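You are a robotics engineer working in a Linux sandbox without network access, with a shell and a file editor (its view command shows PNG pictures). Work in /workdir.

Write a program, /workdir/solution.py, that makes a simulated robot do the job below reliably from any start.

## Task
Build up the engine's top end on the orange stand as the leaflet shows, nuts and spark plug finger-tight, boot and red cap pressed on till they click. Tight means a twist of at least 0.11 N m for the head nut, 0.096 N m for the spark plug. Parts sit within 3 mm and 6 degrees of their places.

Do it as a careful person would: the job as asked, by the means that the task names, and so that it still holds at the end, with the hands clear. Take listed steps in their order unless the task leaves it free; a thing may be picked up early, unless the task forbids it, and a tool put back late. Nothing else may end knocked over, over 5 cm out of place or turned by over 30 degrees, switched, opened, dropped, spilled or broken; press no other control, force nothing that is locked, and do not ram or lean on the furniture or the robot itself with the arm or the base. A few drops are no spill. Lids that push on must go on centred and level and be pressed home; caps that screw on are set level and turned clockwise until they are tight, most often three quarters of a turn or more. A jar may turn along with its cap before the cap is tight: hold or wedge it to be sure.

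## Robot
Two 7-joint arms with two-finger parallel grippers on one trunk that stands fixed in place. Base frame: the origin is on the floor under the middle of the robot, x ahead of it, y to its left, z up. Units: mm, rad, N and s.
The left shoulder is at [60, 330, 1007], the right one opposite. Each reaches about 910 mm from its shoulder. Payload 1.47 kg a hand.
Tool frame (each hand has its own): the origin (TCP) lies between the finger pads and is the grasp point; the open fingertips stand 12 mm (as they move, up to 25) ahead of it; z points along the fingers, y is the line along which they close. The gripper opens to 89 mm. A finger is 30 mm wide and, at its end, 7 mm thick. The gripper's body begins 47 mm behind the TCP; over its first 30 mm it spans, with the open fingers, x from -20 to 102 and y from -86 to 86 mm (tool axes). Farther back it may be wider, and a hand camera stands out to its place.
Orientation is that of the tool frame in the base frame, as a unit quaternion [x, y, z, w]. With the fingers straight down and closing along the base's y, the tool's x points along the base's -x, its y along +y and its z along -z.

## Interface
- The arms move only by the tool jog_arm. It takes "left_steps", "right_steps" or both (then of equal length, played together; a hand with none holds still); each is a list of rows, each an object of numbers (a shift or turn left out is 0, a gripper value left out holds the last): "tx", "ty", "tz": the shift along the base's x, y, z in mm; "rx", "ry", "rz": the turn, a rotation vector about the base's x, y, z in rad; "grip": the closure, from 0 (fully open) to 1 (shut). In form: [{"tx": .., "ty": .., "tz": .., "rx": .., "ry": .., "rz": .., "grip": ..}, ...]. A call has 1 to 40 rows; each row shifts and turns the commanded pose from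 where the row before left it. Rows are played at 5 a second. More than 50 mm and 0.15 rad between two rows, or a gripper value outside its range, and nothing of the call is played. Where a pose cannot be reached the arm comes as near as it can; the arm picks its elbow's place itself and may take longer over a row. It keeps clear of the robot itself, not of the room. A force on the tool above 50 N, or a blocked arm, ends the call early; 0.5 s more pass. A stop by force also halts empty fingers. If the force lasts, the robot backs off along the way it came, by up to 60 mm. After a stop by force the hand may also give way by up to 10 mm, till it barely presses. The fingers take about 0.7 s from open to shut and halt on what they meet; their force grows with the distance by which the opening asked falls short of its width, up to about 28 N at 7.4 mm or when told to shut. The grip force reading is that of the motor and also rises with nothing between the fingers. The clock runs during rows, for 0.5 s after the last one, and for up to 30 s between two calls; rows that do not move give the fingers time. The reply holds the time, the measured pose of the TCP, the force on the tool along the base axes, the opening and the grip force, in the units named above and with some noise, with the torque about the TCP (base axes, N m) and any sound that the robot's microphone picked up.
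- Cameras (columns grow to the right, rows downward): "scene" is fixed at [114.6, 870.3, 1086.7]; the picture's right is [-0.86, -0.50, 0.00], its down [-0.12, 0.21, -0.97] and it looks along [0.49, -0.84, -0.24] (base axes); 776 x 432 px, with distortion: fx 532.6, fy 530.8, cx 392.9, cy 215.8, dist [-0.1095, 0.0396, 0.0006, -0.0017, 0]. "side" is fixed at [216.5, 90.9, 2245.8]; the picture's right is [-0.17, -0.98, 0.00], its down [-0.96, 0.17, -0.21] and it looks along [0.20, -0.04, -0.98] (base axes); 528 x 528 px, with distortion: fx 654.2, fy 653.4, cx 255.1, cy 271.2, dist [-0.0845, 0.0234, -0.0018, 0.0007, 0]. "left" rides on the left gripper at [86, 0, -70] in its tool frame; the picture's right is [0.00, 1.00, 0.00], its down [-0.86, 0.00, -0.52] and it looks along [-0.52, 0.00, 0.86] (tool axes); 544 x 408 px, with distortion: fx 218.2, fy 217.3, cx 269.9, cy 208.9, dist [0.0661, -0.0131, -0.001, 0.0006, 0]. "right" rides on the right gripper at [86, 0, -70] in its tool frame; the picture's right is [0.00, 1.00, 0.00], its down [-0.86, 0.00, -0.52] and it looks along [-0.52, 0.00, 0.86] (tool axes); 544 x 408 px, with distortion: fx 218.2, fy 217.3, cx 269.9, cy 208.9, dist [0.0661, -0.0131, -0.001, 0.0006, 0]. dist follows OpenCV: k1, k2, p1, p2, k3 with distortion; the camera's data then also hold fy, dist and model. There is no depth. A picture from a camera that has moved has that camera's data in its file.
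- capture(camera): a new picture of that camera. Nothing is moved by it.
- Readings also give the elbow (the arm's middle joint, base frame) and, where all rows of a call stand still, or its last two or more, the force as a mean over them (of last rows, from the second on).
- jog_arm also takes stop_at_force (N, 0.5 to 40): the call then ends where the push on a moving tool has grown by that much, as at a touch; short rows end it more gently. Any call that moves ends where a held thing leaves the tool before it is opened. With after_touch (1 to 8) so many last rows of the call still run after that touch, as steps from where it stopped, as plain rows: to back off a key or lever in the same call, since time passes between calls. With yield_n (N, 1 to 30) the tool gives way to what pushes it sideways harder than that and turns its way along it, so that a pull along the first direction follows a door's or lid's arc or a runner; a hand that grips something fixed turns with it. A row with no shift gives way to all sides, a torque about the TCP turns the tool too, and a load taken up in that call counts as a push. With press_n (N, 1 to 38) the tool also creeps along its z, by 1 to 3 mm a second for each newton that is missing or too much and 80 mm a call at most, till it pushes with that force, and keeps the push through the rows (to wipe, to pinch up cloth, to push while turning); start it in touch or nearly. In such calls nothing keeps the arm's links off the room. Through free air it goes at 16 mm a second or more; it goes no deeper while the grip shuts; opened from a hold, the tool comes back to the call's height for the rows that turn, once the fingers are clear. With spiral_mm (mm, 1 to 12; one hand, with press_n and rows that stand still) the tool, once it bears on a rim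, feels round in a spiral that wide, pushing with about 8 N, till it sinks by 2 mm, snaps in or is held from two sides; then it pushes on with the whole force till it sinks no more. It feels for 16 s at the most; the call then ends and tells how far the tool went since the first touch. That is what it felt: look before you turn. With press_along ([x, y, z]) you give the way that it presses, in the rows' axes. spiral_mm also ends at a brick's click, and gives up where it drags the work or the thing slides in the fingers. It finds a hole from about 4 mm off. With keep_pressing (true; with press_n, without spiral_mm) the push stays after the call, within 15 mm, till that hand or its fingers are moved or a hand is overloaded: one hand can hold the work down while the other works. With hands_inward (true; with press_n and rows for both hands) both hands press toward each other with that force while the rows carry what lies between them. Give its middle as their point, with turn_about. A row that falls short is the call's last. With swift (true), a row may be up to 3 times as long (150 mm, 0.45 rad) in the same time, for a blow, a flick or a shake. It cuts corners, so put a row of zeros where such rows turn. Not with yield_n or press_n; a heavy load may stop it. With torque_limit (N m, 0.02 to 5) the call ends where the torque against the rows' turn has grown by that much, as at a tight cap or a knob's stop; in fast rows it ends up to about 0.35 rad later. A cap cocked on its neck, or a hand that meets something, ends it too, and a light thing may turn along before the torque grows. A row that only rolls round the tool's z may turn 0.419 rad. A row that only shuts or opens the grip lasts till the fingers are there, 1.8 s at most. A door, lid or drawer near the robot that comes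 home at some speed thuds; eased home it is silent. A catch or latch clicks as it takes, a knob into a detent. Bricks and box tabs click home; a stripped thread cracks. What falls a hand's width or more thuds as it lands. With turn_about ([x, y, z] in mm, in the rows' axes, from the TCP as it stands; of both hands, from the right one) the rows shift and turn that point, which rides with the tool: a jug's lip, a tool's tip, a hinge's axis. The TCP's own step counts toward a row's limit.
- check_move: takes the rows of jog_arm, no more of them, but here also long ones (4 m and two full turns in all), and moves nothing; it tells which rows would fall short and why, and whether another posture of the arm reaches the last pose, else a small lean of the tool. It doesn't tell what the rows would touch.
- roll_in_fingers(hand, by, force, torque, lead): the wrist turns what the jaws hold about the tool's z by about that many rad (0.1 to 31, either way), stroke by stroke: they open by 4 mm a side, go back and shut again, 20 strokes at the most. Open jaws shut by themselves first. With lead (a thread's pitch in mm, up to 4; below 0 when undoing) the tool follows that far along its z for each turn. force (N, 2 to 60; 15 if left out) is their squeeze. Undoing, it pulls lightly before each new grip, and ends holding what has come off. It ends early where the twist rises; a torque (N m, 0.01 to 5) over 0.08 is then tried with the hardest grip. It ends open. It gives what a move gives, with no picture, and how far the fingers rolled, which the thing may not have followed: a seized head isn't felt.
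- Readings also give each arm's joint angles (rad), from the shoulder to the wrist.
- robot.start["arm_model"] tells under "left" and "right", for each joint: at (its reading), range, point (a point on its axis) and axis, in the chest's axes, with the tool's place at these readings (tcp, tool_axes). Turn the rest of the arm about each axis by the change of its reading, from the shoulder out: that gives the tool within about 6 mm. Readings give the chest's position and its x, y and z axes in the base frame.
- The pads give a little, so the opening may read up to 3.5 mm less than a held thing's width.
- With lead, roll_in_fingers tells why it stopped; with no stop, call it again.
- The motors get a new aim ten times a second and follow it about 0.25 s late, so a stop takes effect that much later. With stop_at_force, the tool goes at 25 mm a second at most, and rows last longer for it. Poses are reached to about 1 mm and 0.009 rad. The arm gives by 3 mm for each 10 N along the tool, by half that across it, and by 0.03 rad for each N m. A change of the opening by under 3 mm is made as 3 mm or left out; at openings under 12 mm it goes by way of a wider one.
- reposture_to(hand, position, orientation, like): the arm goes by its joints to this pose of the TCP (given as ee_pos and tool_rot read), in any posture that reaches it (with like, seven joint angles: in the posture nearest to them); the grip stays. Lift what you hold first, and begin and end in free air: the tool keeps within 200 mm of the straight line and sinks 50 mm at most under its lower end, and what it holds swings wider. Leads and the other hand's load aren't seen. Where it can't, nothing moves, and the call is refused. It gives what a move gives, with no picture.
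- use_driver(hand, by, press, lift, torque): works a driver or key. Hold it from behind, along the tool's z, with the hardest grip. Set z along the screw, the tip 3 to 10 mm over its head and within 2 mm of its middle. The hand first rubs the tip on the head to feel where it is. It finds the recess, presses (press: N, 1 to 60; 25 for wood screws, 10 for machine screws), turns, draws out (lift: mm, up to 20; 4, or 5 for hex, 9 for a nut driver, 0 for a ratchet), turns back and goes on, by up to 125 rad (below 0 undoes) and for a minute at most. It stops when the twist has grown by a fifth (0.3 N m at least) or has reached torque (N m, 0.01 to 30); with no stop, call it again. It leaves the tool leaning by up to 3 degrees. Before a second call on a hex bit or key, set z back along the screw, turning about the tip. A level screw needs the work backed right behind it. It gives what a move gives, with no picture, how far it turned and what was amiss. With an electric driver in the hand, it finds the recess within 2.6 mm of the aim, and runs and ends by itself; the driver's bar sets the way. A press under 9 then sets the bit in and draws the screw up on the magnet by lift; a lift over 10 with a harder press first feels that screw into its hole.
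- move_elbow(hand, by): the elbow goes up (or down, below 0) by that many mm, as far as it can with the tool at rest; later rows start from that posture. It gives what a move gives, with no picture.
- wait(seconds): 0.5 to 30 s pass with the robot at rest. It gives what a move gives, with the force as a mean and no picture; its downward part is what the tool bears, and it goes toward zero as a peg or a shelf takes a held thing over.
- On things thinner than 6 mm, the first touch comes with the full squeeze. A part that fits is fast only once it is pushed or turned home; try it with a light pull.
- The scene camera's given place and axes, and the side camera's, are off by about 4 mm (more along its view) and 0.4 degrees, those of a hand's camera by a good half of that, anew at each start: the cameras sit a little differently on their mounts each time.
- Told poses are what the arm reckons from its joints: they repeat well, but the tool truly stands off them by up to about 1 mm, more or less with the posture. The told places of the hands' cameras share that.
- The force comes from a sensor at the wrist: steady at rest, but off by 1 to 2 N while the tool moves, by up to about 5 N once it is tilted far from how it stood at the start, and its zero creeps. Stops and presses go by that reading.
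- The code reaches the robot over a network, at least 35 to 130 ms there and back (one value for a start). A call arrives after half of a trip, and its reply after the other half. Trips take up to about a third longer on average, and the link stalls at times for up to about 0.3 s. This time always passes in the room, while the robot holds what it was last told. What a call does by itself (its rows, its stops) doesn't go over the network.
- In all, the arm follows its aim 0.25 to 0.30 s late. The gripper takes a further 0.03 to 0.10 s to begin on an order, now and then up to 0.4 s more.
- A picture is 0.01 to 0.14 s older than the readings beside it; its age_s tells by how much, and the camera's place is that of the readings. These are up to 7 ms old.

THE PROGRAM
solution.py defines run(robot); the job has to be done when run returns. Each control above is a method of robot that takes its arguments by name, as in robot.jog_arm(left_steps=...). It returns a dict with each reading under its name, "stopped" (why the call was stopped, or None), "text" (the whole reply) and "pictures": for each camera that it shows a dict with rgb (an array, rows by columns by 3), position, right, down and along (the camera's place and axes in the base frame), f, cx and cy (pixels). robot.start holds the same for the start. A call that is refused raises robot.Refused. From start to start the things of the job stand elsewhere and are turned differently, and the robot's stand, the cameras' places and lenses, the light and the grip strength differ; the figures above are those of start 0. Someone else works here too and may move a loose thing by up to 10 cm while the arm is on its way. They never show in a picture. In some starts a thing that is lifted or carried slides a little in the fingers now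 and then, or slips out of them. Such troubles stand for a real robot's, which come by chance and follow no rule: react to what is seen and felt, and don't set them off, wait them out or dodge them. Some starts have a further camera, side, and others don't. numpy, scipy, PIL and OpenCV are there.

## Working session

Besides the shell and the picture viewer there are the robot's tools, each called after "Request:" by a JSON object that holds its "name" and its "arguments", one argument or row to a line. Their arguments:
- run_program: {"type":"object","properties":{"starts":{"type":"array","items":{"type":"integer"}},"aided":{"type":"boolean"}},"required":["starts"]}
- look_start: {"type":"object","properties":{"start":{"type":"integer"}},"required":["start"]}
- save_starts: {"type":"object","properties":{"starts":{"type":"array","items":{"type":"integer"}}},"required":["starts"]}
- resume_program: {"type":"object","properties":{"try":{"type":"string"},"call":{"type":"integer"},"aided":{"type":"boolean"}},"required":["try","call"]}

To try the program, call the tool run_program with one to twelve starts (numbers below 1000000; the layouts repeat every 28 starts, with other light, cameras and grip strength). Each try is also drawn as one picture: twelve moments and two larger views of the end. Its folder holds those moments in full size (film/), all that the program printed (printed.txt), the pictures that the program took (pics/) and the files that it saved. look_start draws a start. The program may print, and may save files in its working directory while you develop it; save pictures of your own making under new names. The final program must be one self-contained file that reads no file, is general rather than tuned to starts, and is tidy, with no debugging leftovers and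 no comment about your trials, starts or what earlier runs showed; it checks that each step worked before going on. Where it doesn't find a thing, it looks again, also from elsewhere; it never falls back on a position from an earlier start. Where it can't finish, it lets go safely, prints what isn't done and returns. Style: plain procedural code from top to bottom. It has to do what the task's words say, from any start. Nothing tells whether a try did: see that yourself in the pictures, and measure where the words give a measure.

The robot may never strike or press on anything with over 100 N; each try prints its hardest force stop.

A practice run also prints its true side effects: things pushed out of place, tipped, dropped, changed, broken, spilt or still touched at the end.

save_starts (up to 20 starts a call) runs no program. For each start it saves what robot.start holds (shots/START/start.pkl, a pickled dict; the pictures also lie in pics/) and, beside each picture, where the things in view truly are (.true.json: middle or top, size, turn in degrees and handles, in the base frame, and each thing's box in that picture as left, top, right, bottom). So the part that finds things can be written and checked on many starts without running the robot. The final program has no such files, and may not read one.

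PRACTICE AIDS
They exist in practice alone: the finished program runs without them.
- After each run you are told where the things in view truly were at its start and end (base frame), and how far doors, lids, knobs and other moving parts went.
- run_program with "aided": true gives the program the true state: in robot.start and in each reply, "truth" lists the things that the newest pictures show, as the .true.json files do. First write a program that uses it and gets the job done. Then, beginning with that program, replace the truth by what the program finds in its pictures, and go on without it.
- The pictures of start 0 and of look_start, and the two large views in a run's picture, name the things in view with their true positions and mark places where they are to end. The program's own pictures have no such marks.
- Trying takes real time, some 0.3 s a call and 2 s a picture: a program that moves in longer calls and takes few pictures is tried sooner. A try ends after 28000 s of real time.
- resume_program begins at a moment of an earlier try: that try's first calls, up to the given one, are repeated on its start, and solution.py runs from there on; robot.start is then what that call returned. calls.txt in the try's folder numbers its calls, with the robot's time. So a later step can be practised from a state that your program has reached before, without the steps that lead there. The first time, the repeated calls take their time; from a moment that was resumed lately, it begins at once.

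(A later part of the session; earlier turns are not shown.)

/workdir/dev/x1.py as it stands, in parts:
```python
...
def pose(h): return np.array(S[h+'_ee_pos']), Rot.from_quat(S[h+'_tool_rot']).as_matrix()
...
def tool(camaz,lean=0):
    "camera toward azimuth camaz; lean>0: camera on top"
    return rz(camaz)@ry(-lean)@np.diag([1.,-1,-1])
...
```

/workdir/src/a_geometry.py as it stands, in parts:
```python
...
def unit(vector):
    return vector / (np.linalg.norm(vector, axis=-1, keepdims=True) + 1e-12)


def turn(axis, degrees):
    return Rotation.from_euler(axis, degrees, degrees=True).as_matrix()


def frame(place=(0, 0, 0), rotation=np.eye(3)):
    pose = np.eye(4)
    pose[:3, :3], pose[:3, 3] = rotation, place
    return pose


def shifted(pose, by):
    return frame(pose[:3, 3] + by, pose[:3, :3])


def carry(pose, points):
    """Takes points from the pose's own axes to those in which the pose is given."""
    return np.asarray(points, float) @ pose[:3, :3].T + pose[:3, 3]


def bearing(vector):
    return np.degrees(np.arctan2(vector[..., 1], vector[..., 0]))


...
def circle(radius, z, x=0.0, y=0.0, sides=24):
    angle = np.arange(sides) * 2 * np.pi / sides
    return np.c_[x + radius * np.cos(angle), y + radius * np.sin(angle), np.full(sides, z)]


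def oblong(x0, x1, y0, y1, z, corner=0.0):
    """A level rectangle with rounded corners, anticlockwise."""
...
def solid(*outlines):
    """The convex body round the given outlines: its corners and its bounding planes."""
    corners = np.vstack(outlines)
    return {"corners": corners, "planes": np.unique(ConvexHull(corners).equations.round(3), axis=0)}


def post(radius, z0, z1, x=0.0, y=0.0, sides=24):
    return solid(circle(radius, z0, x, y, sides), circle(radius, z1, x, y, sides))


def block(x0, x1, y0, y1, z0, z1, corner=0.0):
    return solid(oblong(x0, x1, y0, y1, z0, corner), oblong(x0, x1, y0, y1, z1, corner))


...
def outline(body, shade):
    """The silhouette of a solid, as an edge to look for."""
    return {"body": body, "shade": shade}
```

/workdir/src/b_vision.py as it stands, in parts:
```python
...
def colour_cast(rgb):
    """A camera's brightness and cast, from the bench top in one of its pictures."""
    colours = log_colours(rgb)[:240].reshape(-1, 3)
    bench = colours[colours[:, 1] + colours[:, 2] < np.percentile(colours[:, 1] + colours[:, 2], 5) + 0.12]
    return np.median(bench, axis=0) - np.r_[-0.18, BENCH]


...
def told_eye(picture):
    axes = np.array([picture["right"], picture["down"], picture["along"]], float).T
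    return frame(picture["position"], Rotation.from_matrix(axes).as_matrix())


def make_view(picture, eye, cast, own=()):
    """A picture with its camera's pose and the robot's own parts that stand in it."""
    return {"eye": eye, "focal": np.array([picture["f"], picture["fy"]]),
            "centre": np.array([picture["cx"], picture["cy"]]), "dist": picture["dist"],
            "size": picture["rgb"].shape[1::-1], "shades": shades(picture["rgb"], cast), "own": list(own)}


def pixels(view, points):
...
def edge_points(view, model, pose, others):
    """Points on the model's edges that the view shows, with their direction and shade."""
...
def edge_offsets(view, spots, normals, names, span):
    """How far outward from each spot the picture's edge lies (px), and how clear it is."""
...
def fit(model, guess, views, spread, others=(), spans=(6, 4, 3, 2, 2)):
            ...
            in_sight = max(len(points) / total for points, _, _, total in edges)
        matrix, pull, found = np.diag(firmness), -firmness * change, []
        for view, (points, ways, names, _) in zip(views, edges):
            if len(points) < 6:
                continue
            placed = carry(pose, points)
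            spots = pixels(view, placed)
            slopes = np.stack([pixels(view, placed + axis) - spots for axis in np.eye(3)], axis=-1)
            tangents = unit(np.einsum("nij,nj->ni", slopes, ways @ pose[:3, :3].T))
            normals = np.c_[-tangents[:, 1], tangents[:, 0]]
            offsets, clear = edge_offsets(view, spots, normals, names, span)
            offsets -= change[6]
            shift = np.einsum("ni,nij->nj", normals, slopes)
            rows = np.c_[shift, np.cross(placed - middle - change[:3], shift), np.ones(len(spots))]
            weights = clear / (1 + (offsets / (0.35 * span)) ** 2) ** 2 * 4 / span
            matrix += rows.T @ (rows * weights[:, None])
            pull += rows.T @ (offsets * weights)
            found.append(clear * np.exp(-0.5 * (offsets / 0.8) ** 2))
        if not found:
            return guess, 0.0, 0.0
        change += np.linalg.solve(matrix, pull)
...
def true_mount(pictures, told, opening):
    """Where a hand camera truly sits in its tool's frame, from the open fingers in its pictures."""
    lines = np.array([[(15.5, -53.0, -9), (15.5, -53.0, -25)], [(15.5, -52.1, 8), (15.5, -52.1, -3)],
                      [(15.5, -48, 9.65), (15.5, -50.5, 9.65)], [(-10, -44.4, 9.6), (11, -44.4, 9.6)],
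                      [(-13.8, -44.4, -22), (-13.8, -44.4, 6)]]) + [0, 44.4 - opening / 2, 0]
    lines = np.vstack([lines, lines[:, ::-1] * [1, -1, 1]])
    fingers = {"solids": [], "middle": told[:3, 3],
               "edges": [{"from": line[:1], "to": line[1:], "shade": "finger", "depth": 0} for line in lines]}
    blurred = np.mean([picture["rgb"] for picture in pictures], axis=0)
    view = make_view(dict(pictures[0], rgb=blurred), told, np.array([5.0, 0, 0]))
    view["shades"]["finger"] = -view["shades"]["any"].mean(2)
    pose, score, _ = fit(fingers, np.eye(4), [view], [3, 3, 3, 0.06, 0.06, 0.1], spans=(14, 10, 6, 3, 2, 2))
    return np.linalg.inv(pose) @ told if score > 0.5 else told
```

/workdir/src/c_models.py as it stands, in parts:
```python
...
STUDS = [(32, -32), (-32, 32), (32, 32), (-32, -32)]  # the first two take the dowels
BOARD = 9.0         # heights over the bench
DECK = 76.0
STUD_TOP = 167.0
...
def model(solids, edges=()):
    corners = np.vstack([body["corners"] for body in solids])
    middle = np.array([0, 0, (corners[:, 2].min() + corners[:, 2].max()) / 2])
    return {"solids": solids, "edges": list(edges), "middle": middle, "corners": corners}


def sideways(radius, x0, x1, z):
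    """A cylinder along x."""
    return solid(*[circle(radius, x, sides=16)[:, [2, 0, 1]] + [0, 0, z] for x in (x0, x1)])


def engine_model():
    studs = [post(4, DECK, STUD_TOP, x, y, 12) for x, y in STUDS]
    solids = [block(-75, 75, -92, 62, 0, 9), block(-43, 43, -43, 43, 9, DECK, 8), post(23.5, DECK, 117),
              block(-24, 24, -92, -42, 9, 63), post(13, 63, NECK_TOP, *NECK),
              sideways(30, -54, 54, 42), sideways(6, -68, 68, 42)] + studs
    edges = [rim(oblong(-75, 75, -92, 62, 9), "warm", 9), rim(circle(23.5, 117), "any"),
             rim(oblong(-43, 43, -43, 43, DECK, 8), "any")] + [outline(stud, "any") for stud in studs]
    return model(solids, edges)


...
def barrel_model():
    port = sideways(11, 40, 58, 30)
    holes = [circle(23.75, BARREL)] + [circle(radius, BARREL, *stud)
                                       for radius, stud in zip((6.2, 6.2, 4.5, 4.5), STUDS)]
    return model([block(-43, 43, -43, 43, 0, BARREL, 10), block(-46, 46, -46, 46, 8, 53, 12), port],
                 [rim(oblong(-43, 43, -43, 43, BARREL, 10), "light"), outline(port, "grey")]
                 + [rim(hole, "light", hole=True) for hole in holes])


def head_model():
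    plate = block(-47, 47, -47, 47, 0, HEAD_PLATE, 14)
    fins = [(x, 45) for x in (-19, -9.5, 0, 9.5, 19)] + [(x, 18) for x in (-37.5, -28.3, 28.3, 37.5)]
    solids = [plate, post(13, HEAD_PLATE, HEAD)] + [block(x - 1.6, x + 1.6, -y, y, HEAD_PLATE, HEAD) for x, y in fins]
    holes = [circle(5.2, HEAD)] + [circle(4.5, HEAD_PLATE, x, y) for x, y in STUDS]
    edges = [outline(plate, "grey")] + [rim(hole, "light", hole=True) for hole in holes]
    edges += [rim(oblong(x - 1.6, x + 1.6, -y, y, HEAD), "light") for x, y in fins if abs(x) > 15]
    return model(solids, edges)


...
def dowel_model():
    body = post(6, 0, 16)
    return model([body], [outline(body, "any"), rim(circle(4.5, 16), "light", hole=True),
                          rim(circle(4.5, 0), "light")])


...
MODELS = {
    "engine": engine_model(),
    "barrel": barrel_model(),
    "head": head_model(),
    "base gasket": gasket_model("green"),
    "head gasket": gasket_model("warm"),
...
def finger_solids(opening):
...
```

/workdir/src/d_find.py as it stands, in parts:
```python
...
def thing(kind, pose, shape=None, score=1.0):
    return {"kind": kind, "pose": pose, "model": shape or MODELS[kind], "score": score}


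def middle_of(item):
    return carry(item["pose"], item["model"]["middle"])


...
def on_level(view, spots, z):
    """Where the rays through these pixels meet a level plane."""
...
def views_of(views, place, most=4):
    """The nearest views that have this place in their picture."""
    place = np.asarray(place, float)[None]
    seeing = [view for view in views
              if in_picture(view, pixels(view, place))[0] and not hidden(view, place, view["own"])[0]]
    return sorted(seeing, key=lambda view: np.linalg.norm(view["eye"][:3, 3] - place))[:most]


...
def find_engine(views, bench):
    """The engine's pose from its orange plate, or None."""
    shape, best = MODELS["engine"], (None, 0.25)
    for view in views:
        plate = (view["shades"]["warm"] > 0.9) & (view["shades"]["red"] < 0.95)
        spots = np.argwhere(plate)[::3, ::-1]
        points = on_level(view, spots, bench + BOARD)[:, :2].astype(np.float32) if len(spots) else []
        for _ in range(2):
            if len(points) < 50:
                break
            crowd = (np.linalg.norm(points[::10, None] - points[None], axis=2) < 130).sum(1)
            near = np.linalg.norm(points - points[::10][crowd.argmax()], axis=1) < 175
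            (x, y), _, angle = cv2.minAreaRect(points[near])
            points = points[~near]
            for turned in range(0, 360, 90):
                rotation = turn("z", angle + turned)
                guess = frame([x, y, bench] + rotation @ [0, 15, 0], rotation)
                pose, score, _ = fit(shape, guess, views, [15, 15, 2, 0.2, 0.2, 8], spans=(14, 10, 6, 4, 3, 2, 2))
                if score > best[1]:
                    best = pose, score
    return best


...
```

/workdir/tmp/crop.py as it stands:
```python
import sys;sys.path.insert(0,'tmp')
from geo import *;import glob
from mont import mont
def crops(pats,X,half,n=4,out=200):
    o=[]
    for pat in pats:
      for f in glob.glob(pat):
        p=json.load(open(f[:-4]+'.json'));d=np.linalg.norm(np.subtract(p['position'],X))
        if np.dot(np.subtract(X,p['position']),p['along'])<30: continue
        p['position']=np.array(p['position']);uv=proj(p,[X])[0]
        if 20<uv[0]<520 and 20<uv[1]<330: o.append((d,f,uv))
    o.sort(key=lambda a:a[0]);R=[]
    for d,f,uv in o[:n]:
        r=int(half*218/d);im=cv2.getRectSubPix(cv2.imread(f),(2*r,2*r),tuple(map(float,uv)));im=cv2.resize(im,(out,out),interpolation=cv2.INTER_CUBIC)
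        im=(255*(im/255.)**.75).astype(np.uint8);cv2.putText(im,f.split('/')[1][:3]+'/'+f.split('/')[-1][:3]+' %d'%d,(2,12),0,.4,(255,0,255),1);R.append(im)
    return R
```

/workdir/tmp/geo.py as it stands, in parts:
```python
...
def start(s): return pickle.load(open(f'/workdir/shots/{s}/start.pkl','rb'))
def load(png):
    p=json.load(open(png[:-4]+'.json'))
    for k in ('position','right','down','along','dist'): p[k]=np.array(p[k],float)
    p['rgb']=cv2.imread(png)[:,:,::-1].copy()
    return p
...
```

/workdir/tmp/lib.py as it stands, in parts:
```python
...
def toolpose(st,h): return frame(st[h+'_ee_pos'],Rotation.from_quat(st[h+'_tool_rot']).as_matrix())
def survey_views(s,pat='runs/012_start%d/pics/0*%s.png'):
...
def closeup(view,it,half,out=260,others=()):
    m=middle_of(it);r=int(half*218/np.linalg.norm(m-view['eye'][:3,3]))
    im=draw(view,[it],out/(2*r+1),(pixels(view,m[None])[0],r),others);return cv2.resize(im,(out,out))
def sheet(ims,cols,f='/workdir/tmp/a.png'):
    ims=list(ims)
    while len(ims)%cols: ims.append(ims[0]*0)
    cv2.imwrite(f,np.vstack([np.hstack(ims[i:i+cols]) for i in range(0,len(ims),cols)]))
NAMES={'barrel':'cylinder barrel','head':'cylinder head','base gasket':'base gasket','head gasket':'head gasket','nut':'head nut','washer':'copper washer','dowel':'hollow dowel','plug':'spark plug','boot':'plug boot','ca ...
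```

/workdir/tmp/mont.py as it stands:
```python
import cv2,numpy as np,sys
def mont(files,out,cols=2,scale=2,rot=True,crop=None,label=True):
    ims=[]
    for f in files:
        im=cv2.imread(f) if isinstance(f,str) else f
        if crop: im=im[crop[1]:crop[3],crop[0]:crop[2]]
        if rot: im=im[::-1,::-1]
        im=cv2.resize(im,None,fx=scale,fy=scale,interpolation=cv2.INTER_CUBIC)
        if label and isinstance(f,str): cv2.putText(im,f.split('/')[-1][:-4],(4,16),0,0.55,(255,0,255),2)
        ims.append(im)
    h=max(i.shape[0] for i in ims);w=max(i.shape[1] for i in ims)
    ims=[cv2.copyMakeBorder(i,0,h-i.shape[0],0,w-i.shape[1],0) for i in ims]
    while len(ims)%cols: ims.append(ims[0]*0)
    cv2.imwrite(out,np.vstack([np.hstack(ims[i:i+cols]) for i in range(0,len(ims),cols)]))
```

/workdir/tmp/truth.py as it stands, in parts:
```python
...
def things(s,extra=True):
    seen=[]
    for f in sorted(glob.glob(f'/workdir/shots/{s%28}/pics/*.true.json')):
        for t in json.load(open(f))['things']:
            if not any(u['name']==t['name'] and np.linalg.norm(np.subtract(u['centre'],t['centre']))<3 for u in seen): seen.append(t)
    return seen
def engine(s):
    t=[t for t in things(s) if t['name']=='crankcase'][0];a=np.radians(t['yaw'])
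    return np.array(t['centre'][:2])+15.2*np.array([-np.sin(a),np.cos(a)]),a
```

```bash
cd /workdir; python - <<'EOF'
import re
s=open('src/b_vision.py').read()
a=s.index("    lines = np.array([[(15.5");b=s.index("    lines = np.vstack")
s=s[:a]+"""    lines = np.array([[(14.9, -53.0, -8), (14.9, -53.0, -24)], [(14.9, -52.1, 9), (14.9, -52.1, -2)],
                      [(14.9, -48, 10.7), (14.9, -50.5, 10.7)], [(-10, -44.4, 10.6), (10, -44.4, 10.6)],
                      [(-14.4, -44.4, -21), (-14.4, -44.4, 7)]]) + [0, 44.4 - opening / 2, 0]
"""+s[b:]
open('src/b_vision.py','w').write(s)
EOF
cd tmp; cat > t2.py <<'EOF'
from lib import *
V=survey_views(0);W,K=pickle.load(open('w0.pkl','rb'));g=lambda k:[t for t in K if t['kind']==k]
E=g('engine')[0];o=[]
o+=[closeup(V[5],E,95,520),closeup(V[4],E,120,520)]
for k in('barrel','head'):
    it=g(k)[0];o.append(closeup(views_of(V,middle_of(it))[0],it,75,520))
sheet(o,2)
EOF
python t2.py
```

```text
(no output)
```

View /workdir/tmp/a.png

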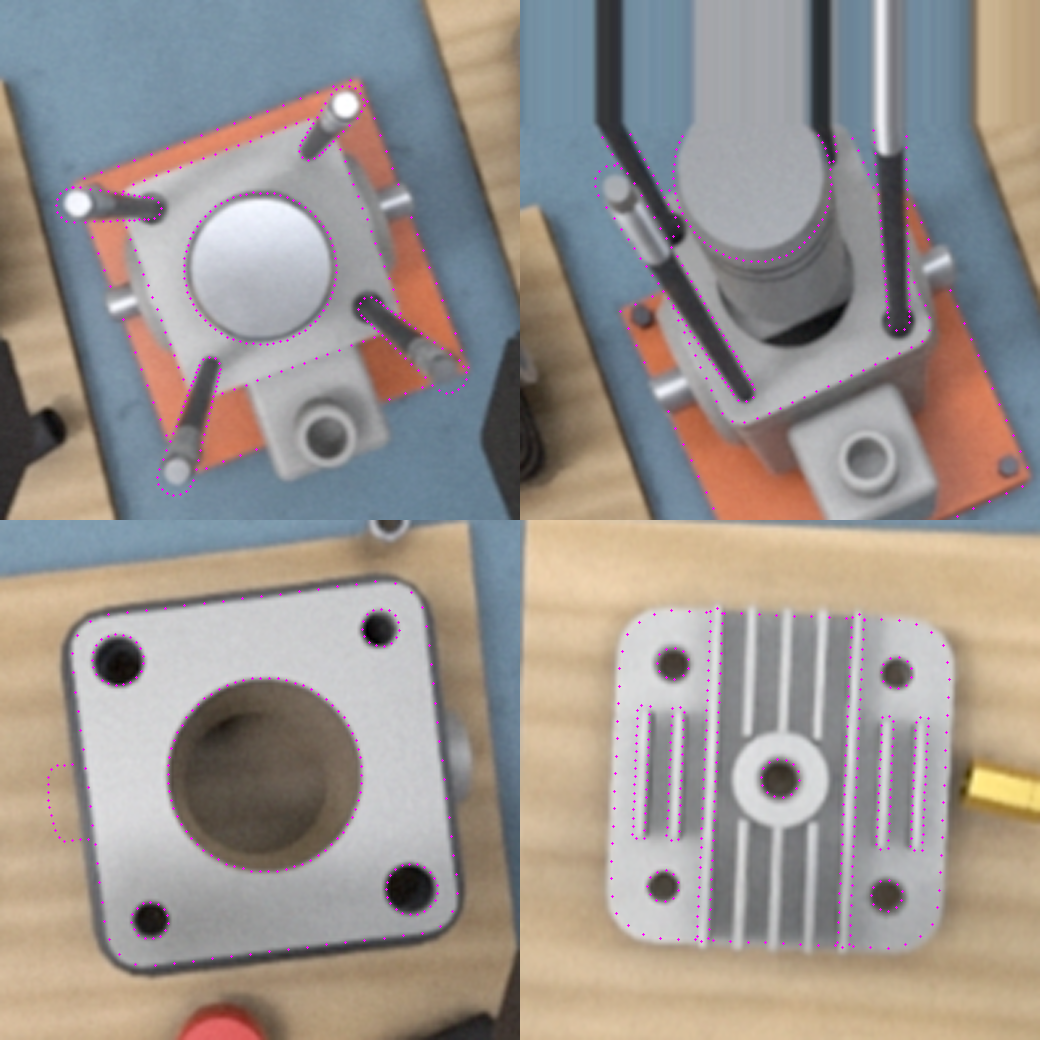

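```bash
cd /workdir; cat > tmp/v1.py <<'EOF'
import sys;sys.path.insert(0,'tmp')
from crop import *
pats=['runs/00[456]_start0/pics/*t.png']
a=np.radians(-84);e=np.array([678.2,-9.4])
R=[]
for x,y in((32,-32),(-32,-32),(32,32)):
    X=np.r_[e+[x*np.cos(a)-y*np.sin(a),x*np.sin(a)+y*np.cos(a)],895];R+=crops(pats,X,22,2,260)
R+=crops(pats,[712,120,779],35,4,260)+crops(['runs/010_start0/pics/*t.png','runs/011_start0/pics/*t.png'],[592,-6,900],60,2,260)
cv2.imwrite('tmp/a.png',np.vstack([np.hstack(R[i:i+6]) for i in range(0,12,6)]))
EOF
python tmp/v1.py
```

```text
(no output)
```

View /workdir/tmp/a.png

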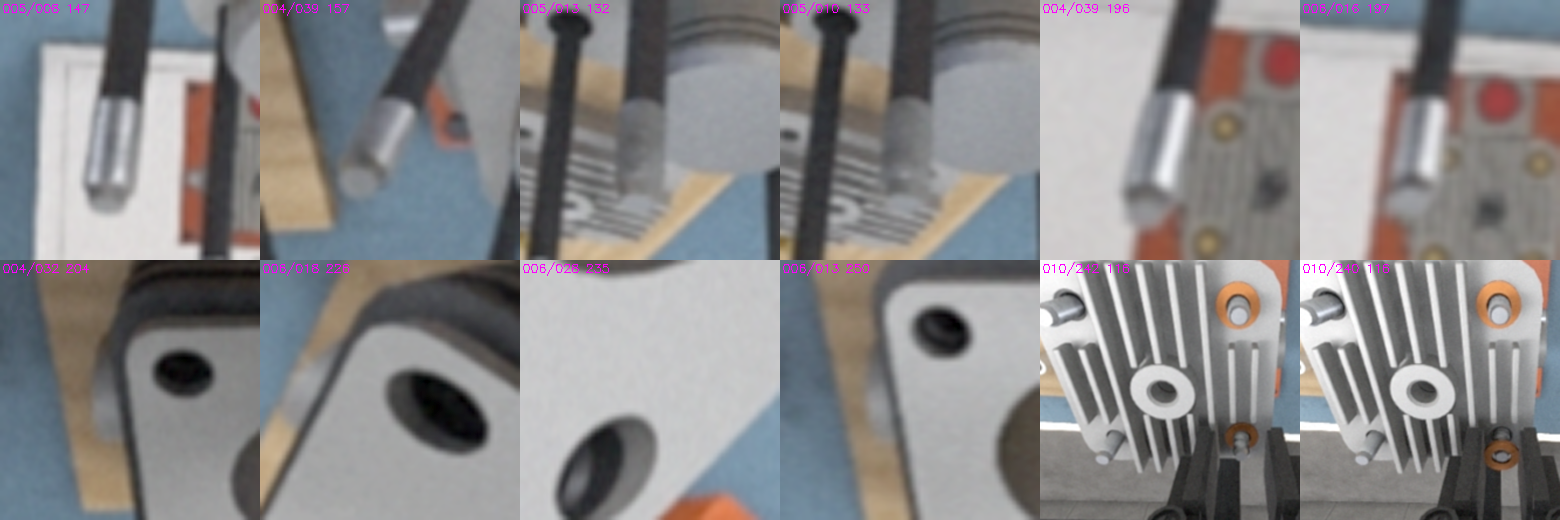

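```bash
cd /workdir; python - <<'EOF'
s=open('src/c_models.py').read()
s=s.replace("""    studs = [post(4, DECK, STUD_TOP, x, y, 12) for x, y in STUDS]
""","""    studs = [solid(circle(4, DECK, x, y, 12), circle(4, STUD_TOP - 4.5, x, y, 12), circle(3, STUD_TOP, x, y, 12))
             for x, y in STUDS]
""").replace("port = sideways(11, 40, 58, 30)","port = sideways(13, 40, 58, 30)").replace("x - 1.6, x + 1.6","x - 1.2, x + 1.2")
open('src/c_models.py','w').write(s)
EOF
cd tmp; cat > t3.py <<'EOF'
from lib import *
import collections
def rows(view,shape,pose,edge,others):
    m=dict(shape,edges=[edge]);p,w,n,_=edge_points(view,m,pose,others)
    if len(p)<6: return None
    P=carry(pose,p);u=pixels(view,P);S=np.stack([pixels(view,P+a)-u for a in np.eye(3)],-1);W=w@pose[:3,:3].T
    t=unit(np.einsum('nij,nj->ni',S,W));N=np.c_[-t[:,1],t[:,0]];o,c=edge_offsets(view,u,N,n,2.5);sh=np.einsum('ni,nij->nj',N,S)
    out=unit(np.cross(W,pose[:3,2])) if 'from' in edge else unit(sh)
    return np.c_[(sh*out).sum(1),sh@pose[:3,2],o,c]
D=collections.defaultdict(list);Z=collections.defaultdict(list)
for s in range(12):
    V=survey_views(s);e,a=TR.engine(s);T=TR.things(s)
    E=thing('engine',frame(np.r_[e,740],turn('z',np.degrees(a))));items=[E]
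    for t in T:
        k=[k for k in NAMES if NAMES[k]==t['name']]
        if not k or k[0] in('nut',) or (t['tilt']>0): continue
        k=k[0];R=turn('z',t['yaw']);items.append(thing(k,frame(np.array(t['centre'])-R@(MODELS[k]['middle']+[6*(k=='barrel'),0,0]),R)))
    for it in items:
        k=it['kind'];v=views_of(V,middle_of(it),4);oth=[j for j in items if j is not it and j['kind'] in('engine','barrel')]
        if not v: continue
        p2,sc,_=fit(it['model'],it['pose'],v,[2,2,3,.3,.3,1],oth);Z[k].append(np.r_[p2[:3,3]-it['pose'][:3,3],sc])
        p,sc,_=fit(it['model'],it['pose'],v,[2,2,.05,.05,.05,1],oth)
        for i,ed in enumerate(it['model']['edges']):
            for vv in v:
                r=rows(vv,it['model'],p,ed,oth)
                if r is not None: D[k,i].append(r)
for k in Z: z=np.array(Z[k]);print(k,len(z),'mean',z.mean(0),'sd',z.std(0))
for k,v in sorted(D.items()):
    r=np.vstack(v);w=r[:,3].copy();x=np.zeros(2)
    for _ in range(6):
        ww=w/(1+((r[:,2]-r[:,:2]@x)/.5)**2);x=np.linalg.solve((r[:,:2].T*ww)@r[:,:2]+np.eye(2),(r[:,:2].T*ww)@r[:,2])
    print(k,'out %.2f dz %.2f'%tuple(x),'clear %.2f'%w.mean(),'inl %.2f'%(w*(abs(r[:,2]-r[:,:2]@x)<.8)).mean(),len(r))
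EOF
python t3.py
```

```text
engine 12 mean [0.65 0.28 0.47 0.68] sd [1.   0.98 0.45 0.04]
base gasket 6 mean [-0.03  0.85 -0.69  0.83] sd [0.64 0.62 0.38 0.02]
barrel 11 mean [ 0.34  0.14 -0.22  0.8 ] sd [0.69 0.67 0.34 0.05]
dowel 46 mean [ 0.15  0.19 -0.98  0.49] sd [0.59 0.48 0.62 0.05]
head 12 mean [ 0.44  0.31 -1.27  0.53] sd [0.62 0.68 0.79 0.05]
washer 48 mean [ 0.27  0.09 -0.45  0.68] sd [0.85 0.73 0.71 0.14]
head gasket 1 mean [-0.79 -0.22 -0.84  0.4 ] sd [0. 0. 0. 0.]
('barrel', 0) out 0.24 dz -0.09 clear 0.95 inl 0.79 2185
('barrel', 1) out 0.20 dz -2.15 clear 0.91 inl 0.48 555
('barrel', 2) out -0.19 dz -0.10 clear 1.00 inl 0.92 2210
('barrel', 3) out 0.09 dz -0.03 clear 1.00 inl 0.88 509
('barrel', 4) out 0.04 dz 0.04 clear 1.00 inl 0.91 625
('barrel', 5) out 0.24 dz -0.09 clear 1.00 inl 0.91 352
('barrel', 6) out 0.15 dz 0.03 clear 1.00 inl 0.93 513
('base gasket', 0) out -0.05 dz -0.60 clear 1.00 inl 0.92 1150
('base gasket', 1) out -0.38 dz -0.87 clear 1.00 inl 0.96 1152
('base gasket', 2) out 0.28 dz -0.72 clear 1.00 inl 0.76 259
('base gasket', 3) out 0.04 dz 0.43 clear 1.00 inl 0.79 243
('base gasket', 4) out 0.21 dz 0.58 clear 1.00 inl 0.69 270
('base gasket', 5) out 0.08 dz 0.10 clear 1.00 inl 0.78 280
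('dowel', 0) out -0.74 dz -1.56 clear 0.94 inl 0.48 3061
('dowel', 1) out 0.80 dz -0.26 clear 1.00 inl 0.77 1459
('engine', 0) out -0.62 dz 2.96 clear 0.95 inl 0.89 1213
('engine', 1) out 0.16 dz -0.69 clear 0.93 inl 0.33 1512
('engine', 2) out 0.19 dz 0.03 clear 0.96 inl 0.82 1218
('engine', 3) out -0.34 dz 0.22 clear 0.97 inl 0.68 1125
('engine', 4) out -0.33 dz -0.10 clear 0.98 inl 0.66 832
('engine', 5) out -0.44 dz 0.44 clear 0.98 inl 0.86 838
('engine', 6) out -0.38 dz 0.26 clear 0.99 inl 0.84 1035
('head', 0) out 0.86 dz 1.18 clear 0.90 inl 0.53 2477
('head', 1) out -0.37 dz -0.49 clear 1.00 inl 0.71 566
('head', 2) out -0.16 dz -0.76 clear 1.00 inl 0.73 388
('head', 3) out -0.23 dz -0.92 clear 0.99 inl 0.71 354
('head', 4) out 0.21 dz 0.28 clear 1.00 inl 0.78 393
('head', 5) out 0.21 dz 0.11 clear 0.99 inl 0.78 383
('head', 6) out 0.17 dz -0.68 clear 0.84 inl 0.53 2861
('head', 7) out 0.19 dz -0.68 clear 0.89 inl 0.62 2823
('head', 8) out -0.09 dz -2.23 clear 0.55 inl 0.37 1224
('head', 9) out 0.10 dz -2.16 clear 0.77 inl 0.58 1316
('head', 10) out 0.15 dz -2.56 clear 0.84 inl 0.66 1288
('head', 11) out 0.08 dz -2.50 clear 0.69 inl 0.51 1282
('head gasket', 0) out 0.05 dz -0.99 clear 0.65 inl 0.47 166
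('head gasket', 1) out 1.73 dz -0.97 clear 0.60 inl 0.54 170
('head gasket', 2) out 0.65 dz 0.22 clear 0.83 inl 0.44 50
('head gasket', 3) out 0.85 dz -0.88 clear 0.50 inl 0.32 34
('head gasket', 4) out 0.01 dz -0.10 clear 0.51 inl 0.40 35
('head gasket', 5) out 1.17 dz -0.70 clear 0.57 inl 0.50 51
('washer', 0) out 0.01 dz -0.18 clear 0.86 inl 0.67 3628
('washer', 1) out 0.02 dz -0.34 clear 0.83 inl 0.67 1896
```

```bash
cd /workdir; python - <<'EOF'
s=open('src/c_models.py').read()
s=s.replace("block(-75, 75, -92, 62, 0, 9), block(-43, 43, -43, 43, 9, DECK, 8)","block(-75, 75, -92, 62, 0, PLATE), block(-43, 43, -43, 43, PLATE, DECK, 8)").replace("block(-24, 24, -92, -42, 9, 63)","block(-24, 24, -92, -42, PLATE, 63)")
s=s.replace("""[rim(oblong(-75, 75, -92, 62, 9), "warm", 9), rim(circle(23.5, 117), "any"),
             rim(oblong(-43, 43, -43, 43, DECK, 8), "any")] + [outline(stud, "any") for stud in studs]""","""[rim(oblong(-74.5, 74.5, -91.5, 61.5, PLATE), "warm", PLATE), rim(oblong(-43, 43, -43, 43, DECK, 8), "any")]
    edges += [outline(stud, "any") for stud in studs]""")
s=s.replace("DECK = 76.0","PLATE = 12.0\nDECK = 76.0").replace("circle(4.5, 16)","circle(4, 16)").replace("rim(circle(4.5, 0)","rim(circle(4, 0)")
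s=s.replace("circle(4, DECK, x, y, 12), circle(4, STUD_TOP - 4.5, x, y, 12)","circle(3.8, DECK, x, y, 12), circle(3.8, STUD_TOP - 4.5, x, y, 12)")
open('src/c_models.py','w').write(s)
s=open('src/d_find.py').read()
s=s.replace("on_level(view, spots, bench + BOARD)","on_level(view, spots, bench + PLATE)")
open('src/d_find.py','w').write(s)
EOF
cd tmp; cat >> lib.py <<'EOF'
def views_from(s,files):
    st=geo.start(s%28 if s<28 else s%28);M={};V=[]
    for h in HANDS:
        P=[geo.load(f) for f in sorted(glob.glob('/workdir/runs/012_start%d/pics/0*%s.png'%(s,h)))]
        told=np.linalg.inv(toolpose(st,h))@told_eye(st['pictures'][h]);M[h]=told,true_mount(P,told,88.8),np.median([colour_cast(p['rgb']) for p in P[1:]],0)
    for f in files:
        p=geo.load(f);told,m,cast=M['left' if 'left' in f.split('/')[-1] else 'right'];tool=told_eye(p)@np.linalg.inv(told)
        v=make_view(p,tool@m,cast,[thing('hand',tool,model(finger_solids(88.8)))]);v['rgb']=p['rgb'];v['f']=f;V.append(v)
    return V
EOF
cat > t2.py <<'EOF'
from lib import *
V=survey_views(0)+views_from(0,sorted(glob.glob('/workdir/runs/00[456]_start0/pics/*t.png')));W,K=pickle.load(open('w0.pkl','rb'));g=lambda k:[t for t in K if t['kind']==k]
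o=[]
for it,h in [(g('plug')[0],38),(g('boot')[0],32),(g('nut')[0],22),(g('nut')[1],22),(g('head')[0],65)]:
    v=views_of(V,middle_of(it),4);it['pose'],sc,_=fit(MODELS[it['kind']],it['pose'],v,[3,3,3,10,10,10]);it['model']=MODELS[it['kind']];print(it['kind'],sc,middle_of(it),it['pose'][:3,2])
    o+=[closeup(x,it,h,300) for x in v[:3]]
sheet(o,5)
EOF
python t2.py
```

```text
plug 0.29331042793994205 [614.04 295.33 757.74] [ 0.95  0.3  -0.05]
boot 0.673654365945357 [614.22 125.84 758.4 ] [-0.31  0.95 -0.  ]
nut 0.823041880790055 [ 712.76 -271.72  755.63] [-0.13 -0.99 -0.02]
nut 0.8611695389348553 [ 652.79 -387.99  756.03] [ 0.82 -0.57  0.01]
head 0.6027556894421463 [ 709.82 -203.26  760.44] [-0.01 -0.02  1.  ]
```

View /workdir/tmp/a.png

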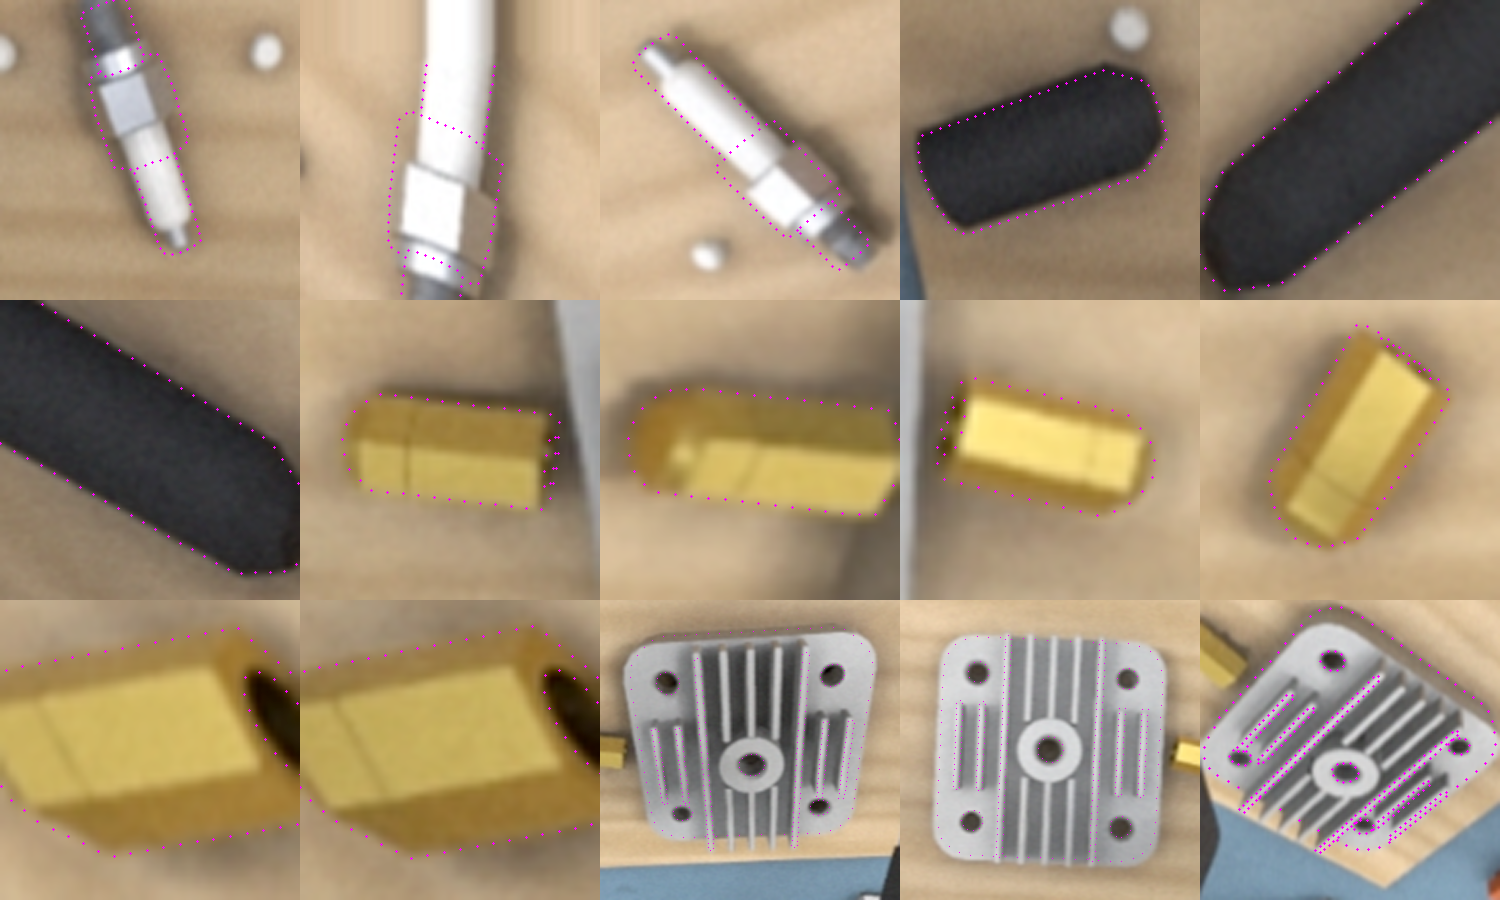

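```bash
cd /workdir/tmp; cat > t4.py <<'EOF'
from lib import *
V=survey_views(0)+views_from(0,sorted(glob.glob('/workdir/runs/00[456]_start0/pics/*t.png')));W,K=pickle.load(open('w0.pkl','rb'));g=lambda k:[t for t in K if t['kind']==k]
def plug(x):
    thread=post(x[0],0,x[1]);collar=post(x[2],x[1],x[3]);hexa=post(9.2,x[3],x[4],sides=6);cer=post(x[5],x[4],x[6]);term=post(x[7],x[6],60)
    return model([thread,collar,hexa,cer,term],[outline(thread,'any'),outline(collar,'any'),outline(hexa,'any'),outline(cer,'grey'),outline(term,'grey')])
def head(x):
    plate=block(-x[0],x[0],-x[0],x[0],0,x[1],x[2]);F=[(s*a,y,h) for s in(1,-1) for a,y,h in((x[3],x[9],x[4]),(x[5],x[10],x[6]),(x[7],x[10],x[8]),(9.5,x[9],x[12]))]
    holes=[circle(5.2,x[11])]+[circle(4.5,x[1],a,b) for a,b in STUDS]
    return model([plate,post(13,x[1],x[11])]+[block(a-1.2,a+1.2,-y,y,x[1],h) for a,y,h in F],[outline(plate,'any')]+[rim(h,'light',hole=True) for h in holes]+[rim(oblong(a-1.2,a+1.2,-y,y,h),'light') for a,y,h in F])
def tune(mk,x,pose,spread,n=7):
    v=views_of(V,pose[:3,3],n);x=np.array(x,float)
    for _ in range(3): pose,sc,_=fit(mk(x),pose,v,spread)
    for st in(1.5,1,.5,.5):
        for i in range(len(x)):
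            for d in(st,-st):
                y=x.copy();y[i]+=d;p,s,_=fit(mk(y),pose,v,spread,spans=(3,2,2))
                if s>sc+.001: x,sc,pose=y,s,p;break
        print(x,round(sc,3),pose[:3,3])
    return thing('x',pose,mk(x)),v
if sys.argv[1]=='p':
    p=g('plug')[0]['pose'];p=shifted(p,-3.5*p[:3,2]);it,v=tune(plug,[5,12,7.5,17.5,29.5,5.3,54,2.5],p,[3,3,3,10,10,10]);sheet([closeup(x,it,45,300) for x in v[:5]],5)
else:
    p=g('head')[0]['pose'].copy();p[2,3]=749;p[:3,:3]=turn('z',bearing(p[:3,0]));tune(head,[47,14,14,19,25.5,28.3,24,37.5,24,45,18,25.5,25.5],p,[2,2,.05,.05,.05,2],5)
EOF
python t4.py p & python t4.py h > h.txt; wait; cat h.txt
```

```text
[ 5.  12.   7.5 17.5 28.   5.3 52.5  2.5] 0.554 [582.79 284.61 756.47]
[ 5.  12.   6.5 17.5 28.   5.3 51.5  2.5] 0.562 [582.7  284.62 756.3 ]
[ 4.5 12.5  6.5 17.5 28.   5.3 51.   2. ] 0.576 [582.62 284.83 755.5 ]
[ 4.5 12.5  6.5 17.5 28.   5.3 51.   2. ] 0.576 [582.62 284.83 755.5 ]
[48.5 14.  15.5 19.  25.5 28.3 22.5 37.5 24.  46.5 16.5 25.5 25.5] 0.712 [ 709.41 -203.49  748.32]
[48.5 14.  16.5 19.  25.5 28.3 23.5 37.5 24.  46.5 16.5 25.5 25.5] 0.717 [ 709.45 -203.5   748.25]
[48.5 14.  16.5 19.  25.5 28.3 23.5 38.  23.5 46.5 17.  25.5 25.5] 0.724 [ 709.51 -203.44  748.14]
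[48.5 14.  16.5 19.  25.5 28.3 23.5 38.  23.5 46.5 17.  25.5 25.5] 0.724 [ 709.51 -203.44  748.14]
```

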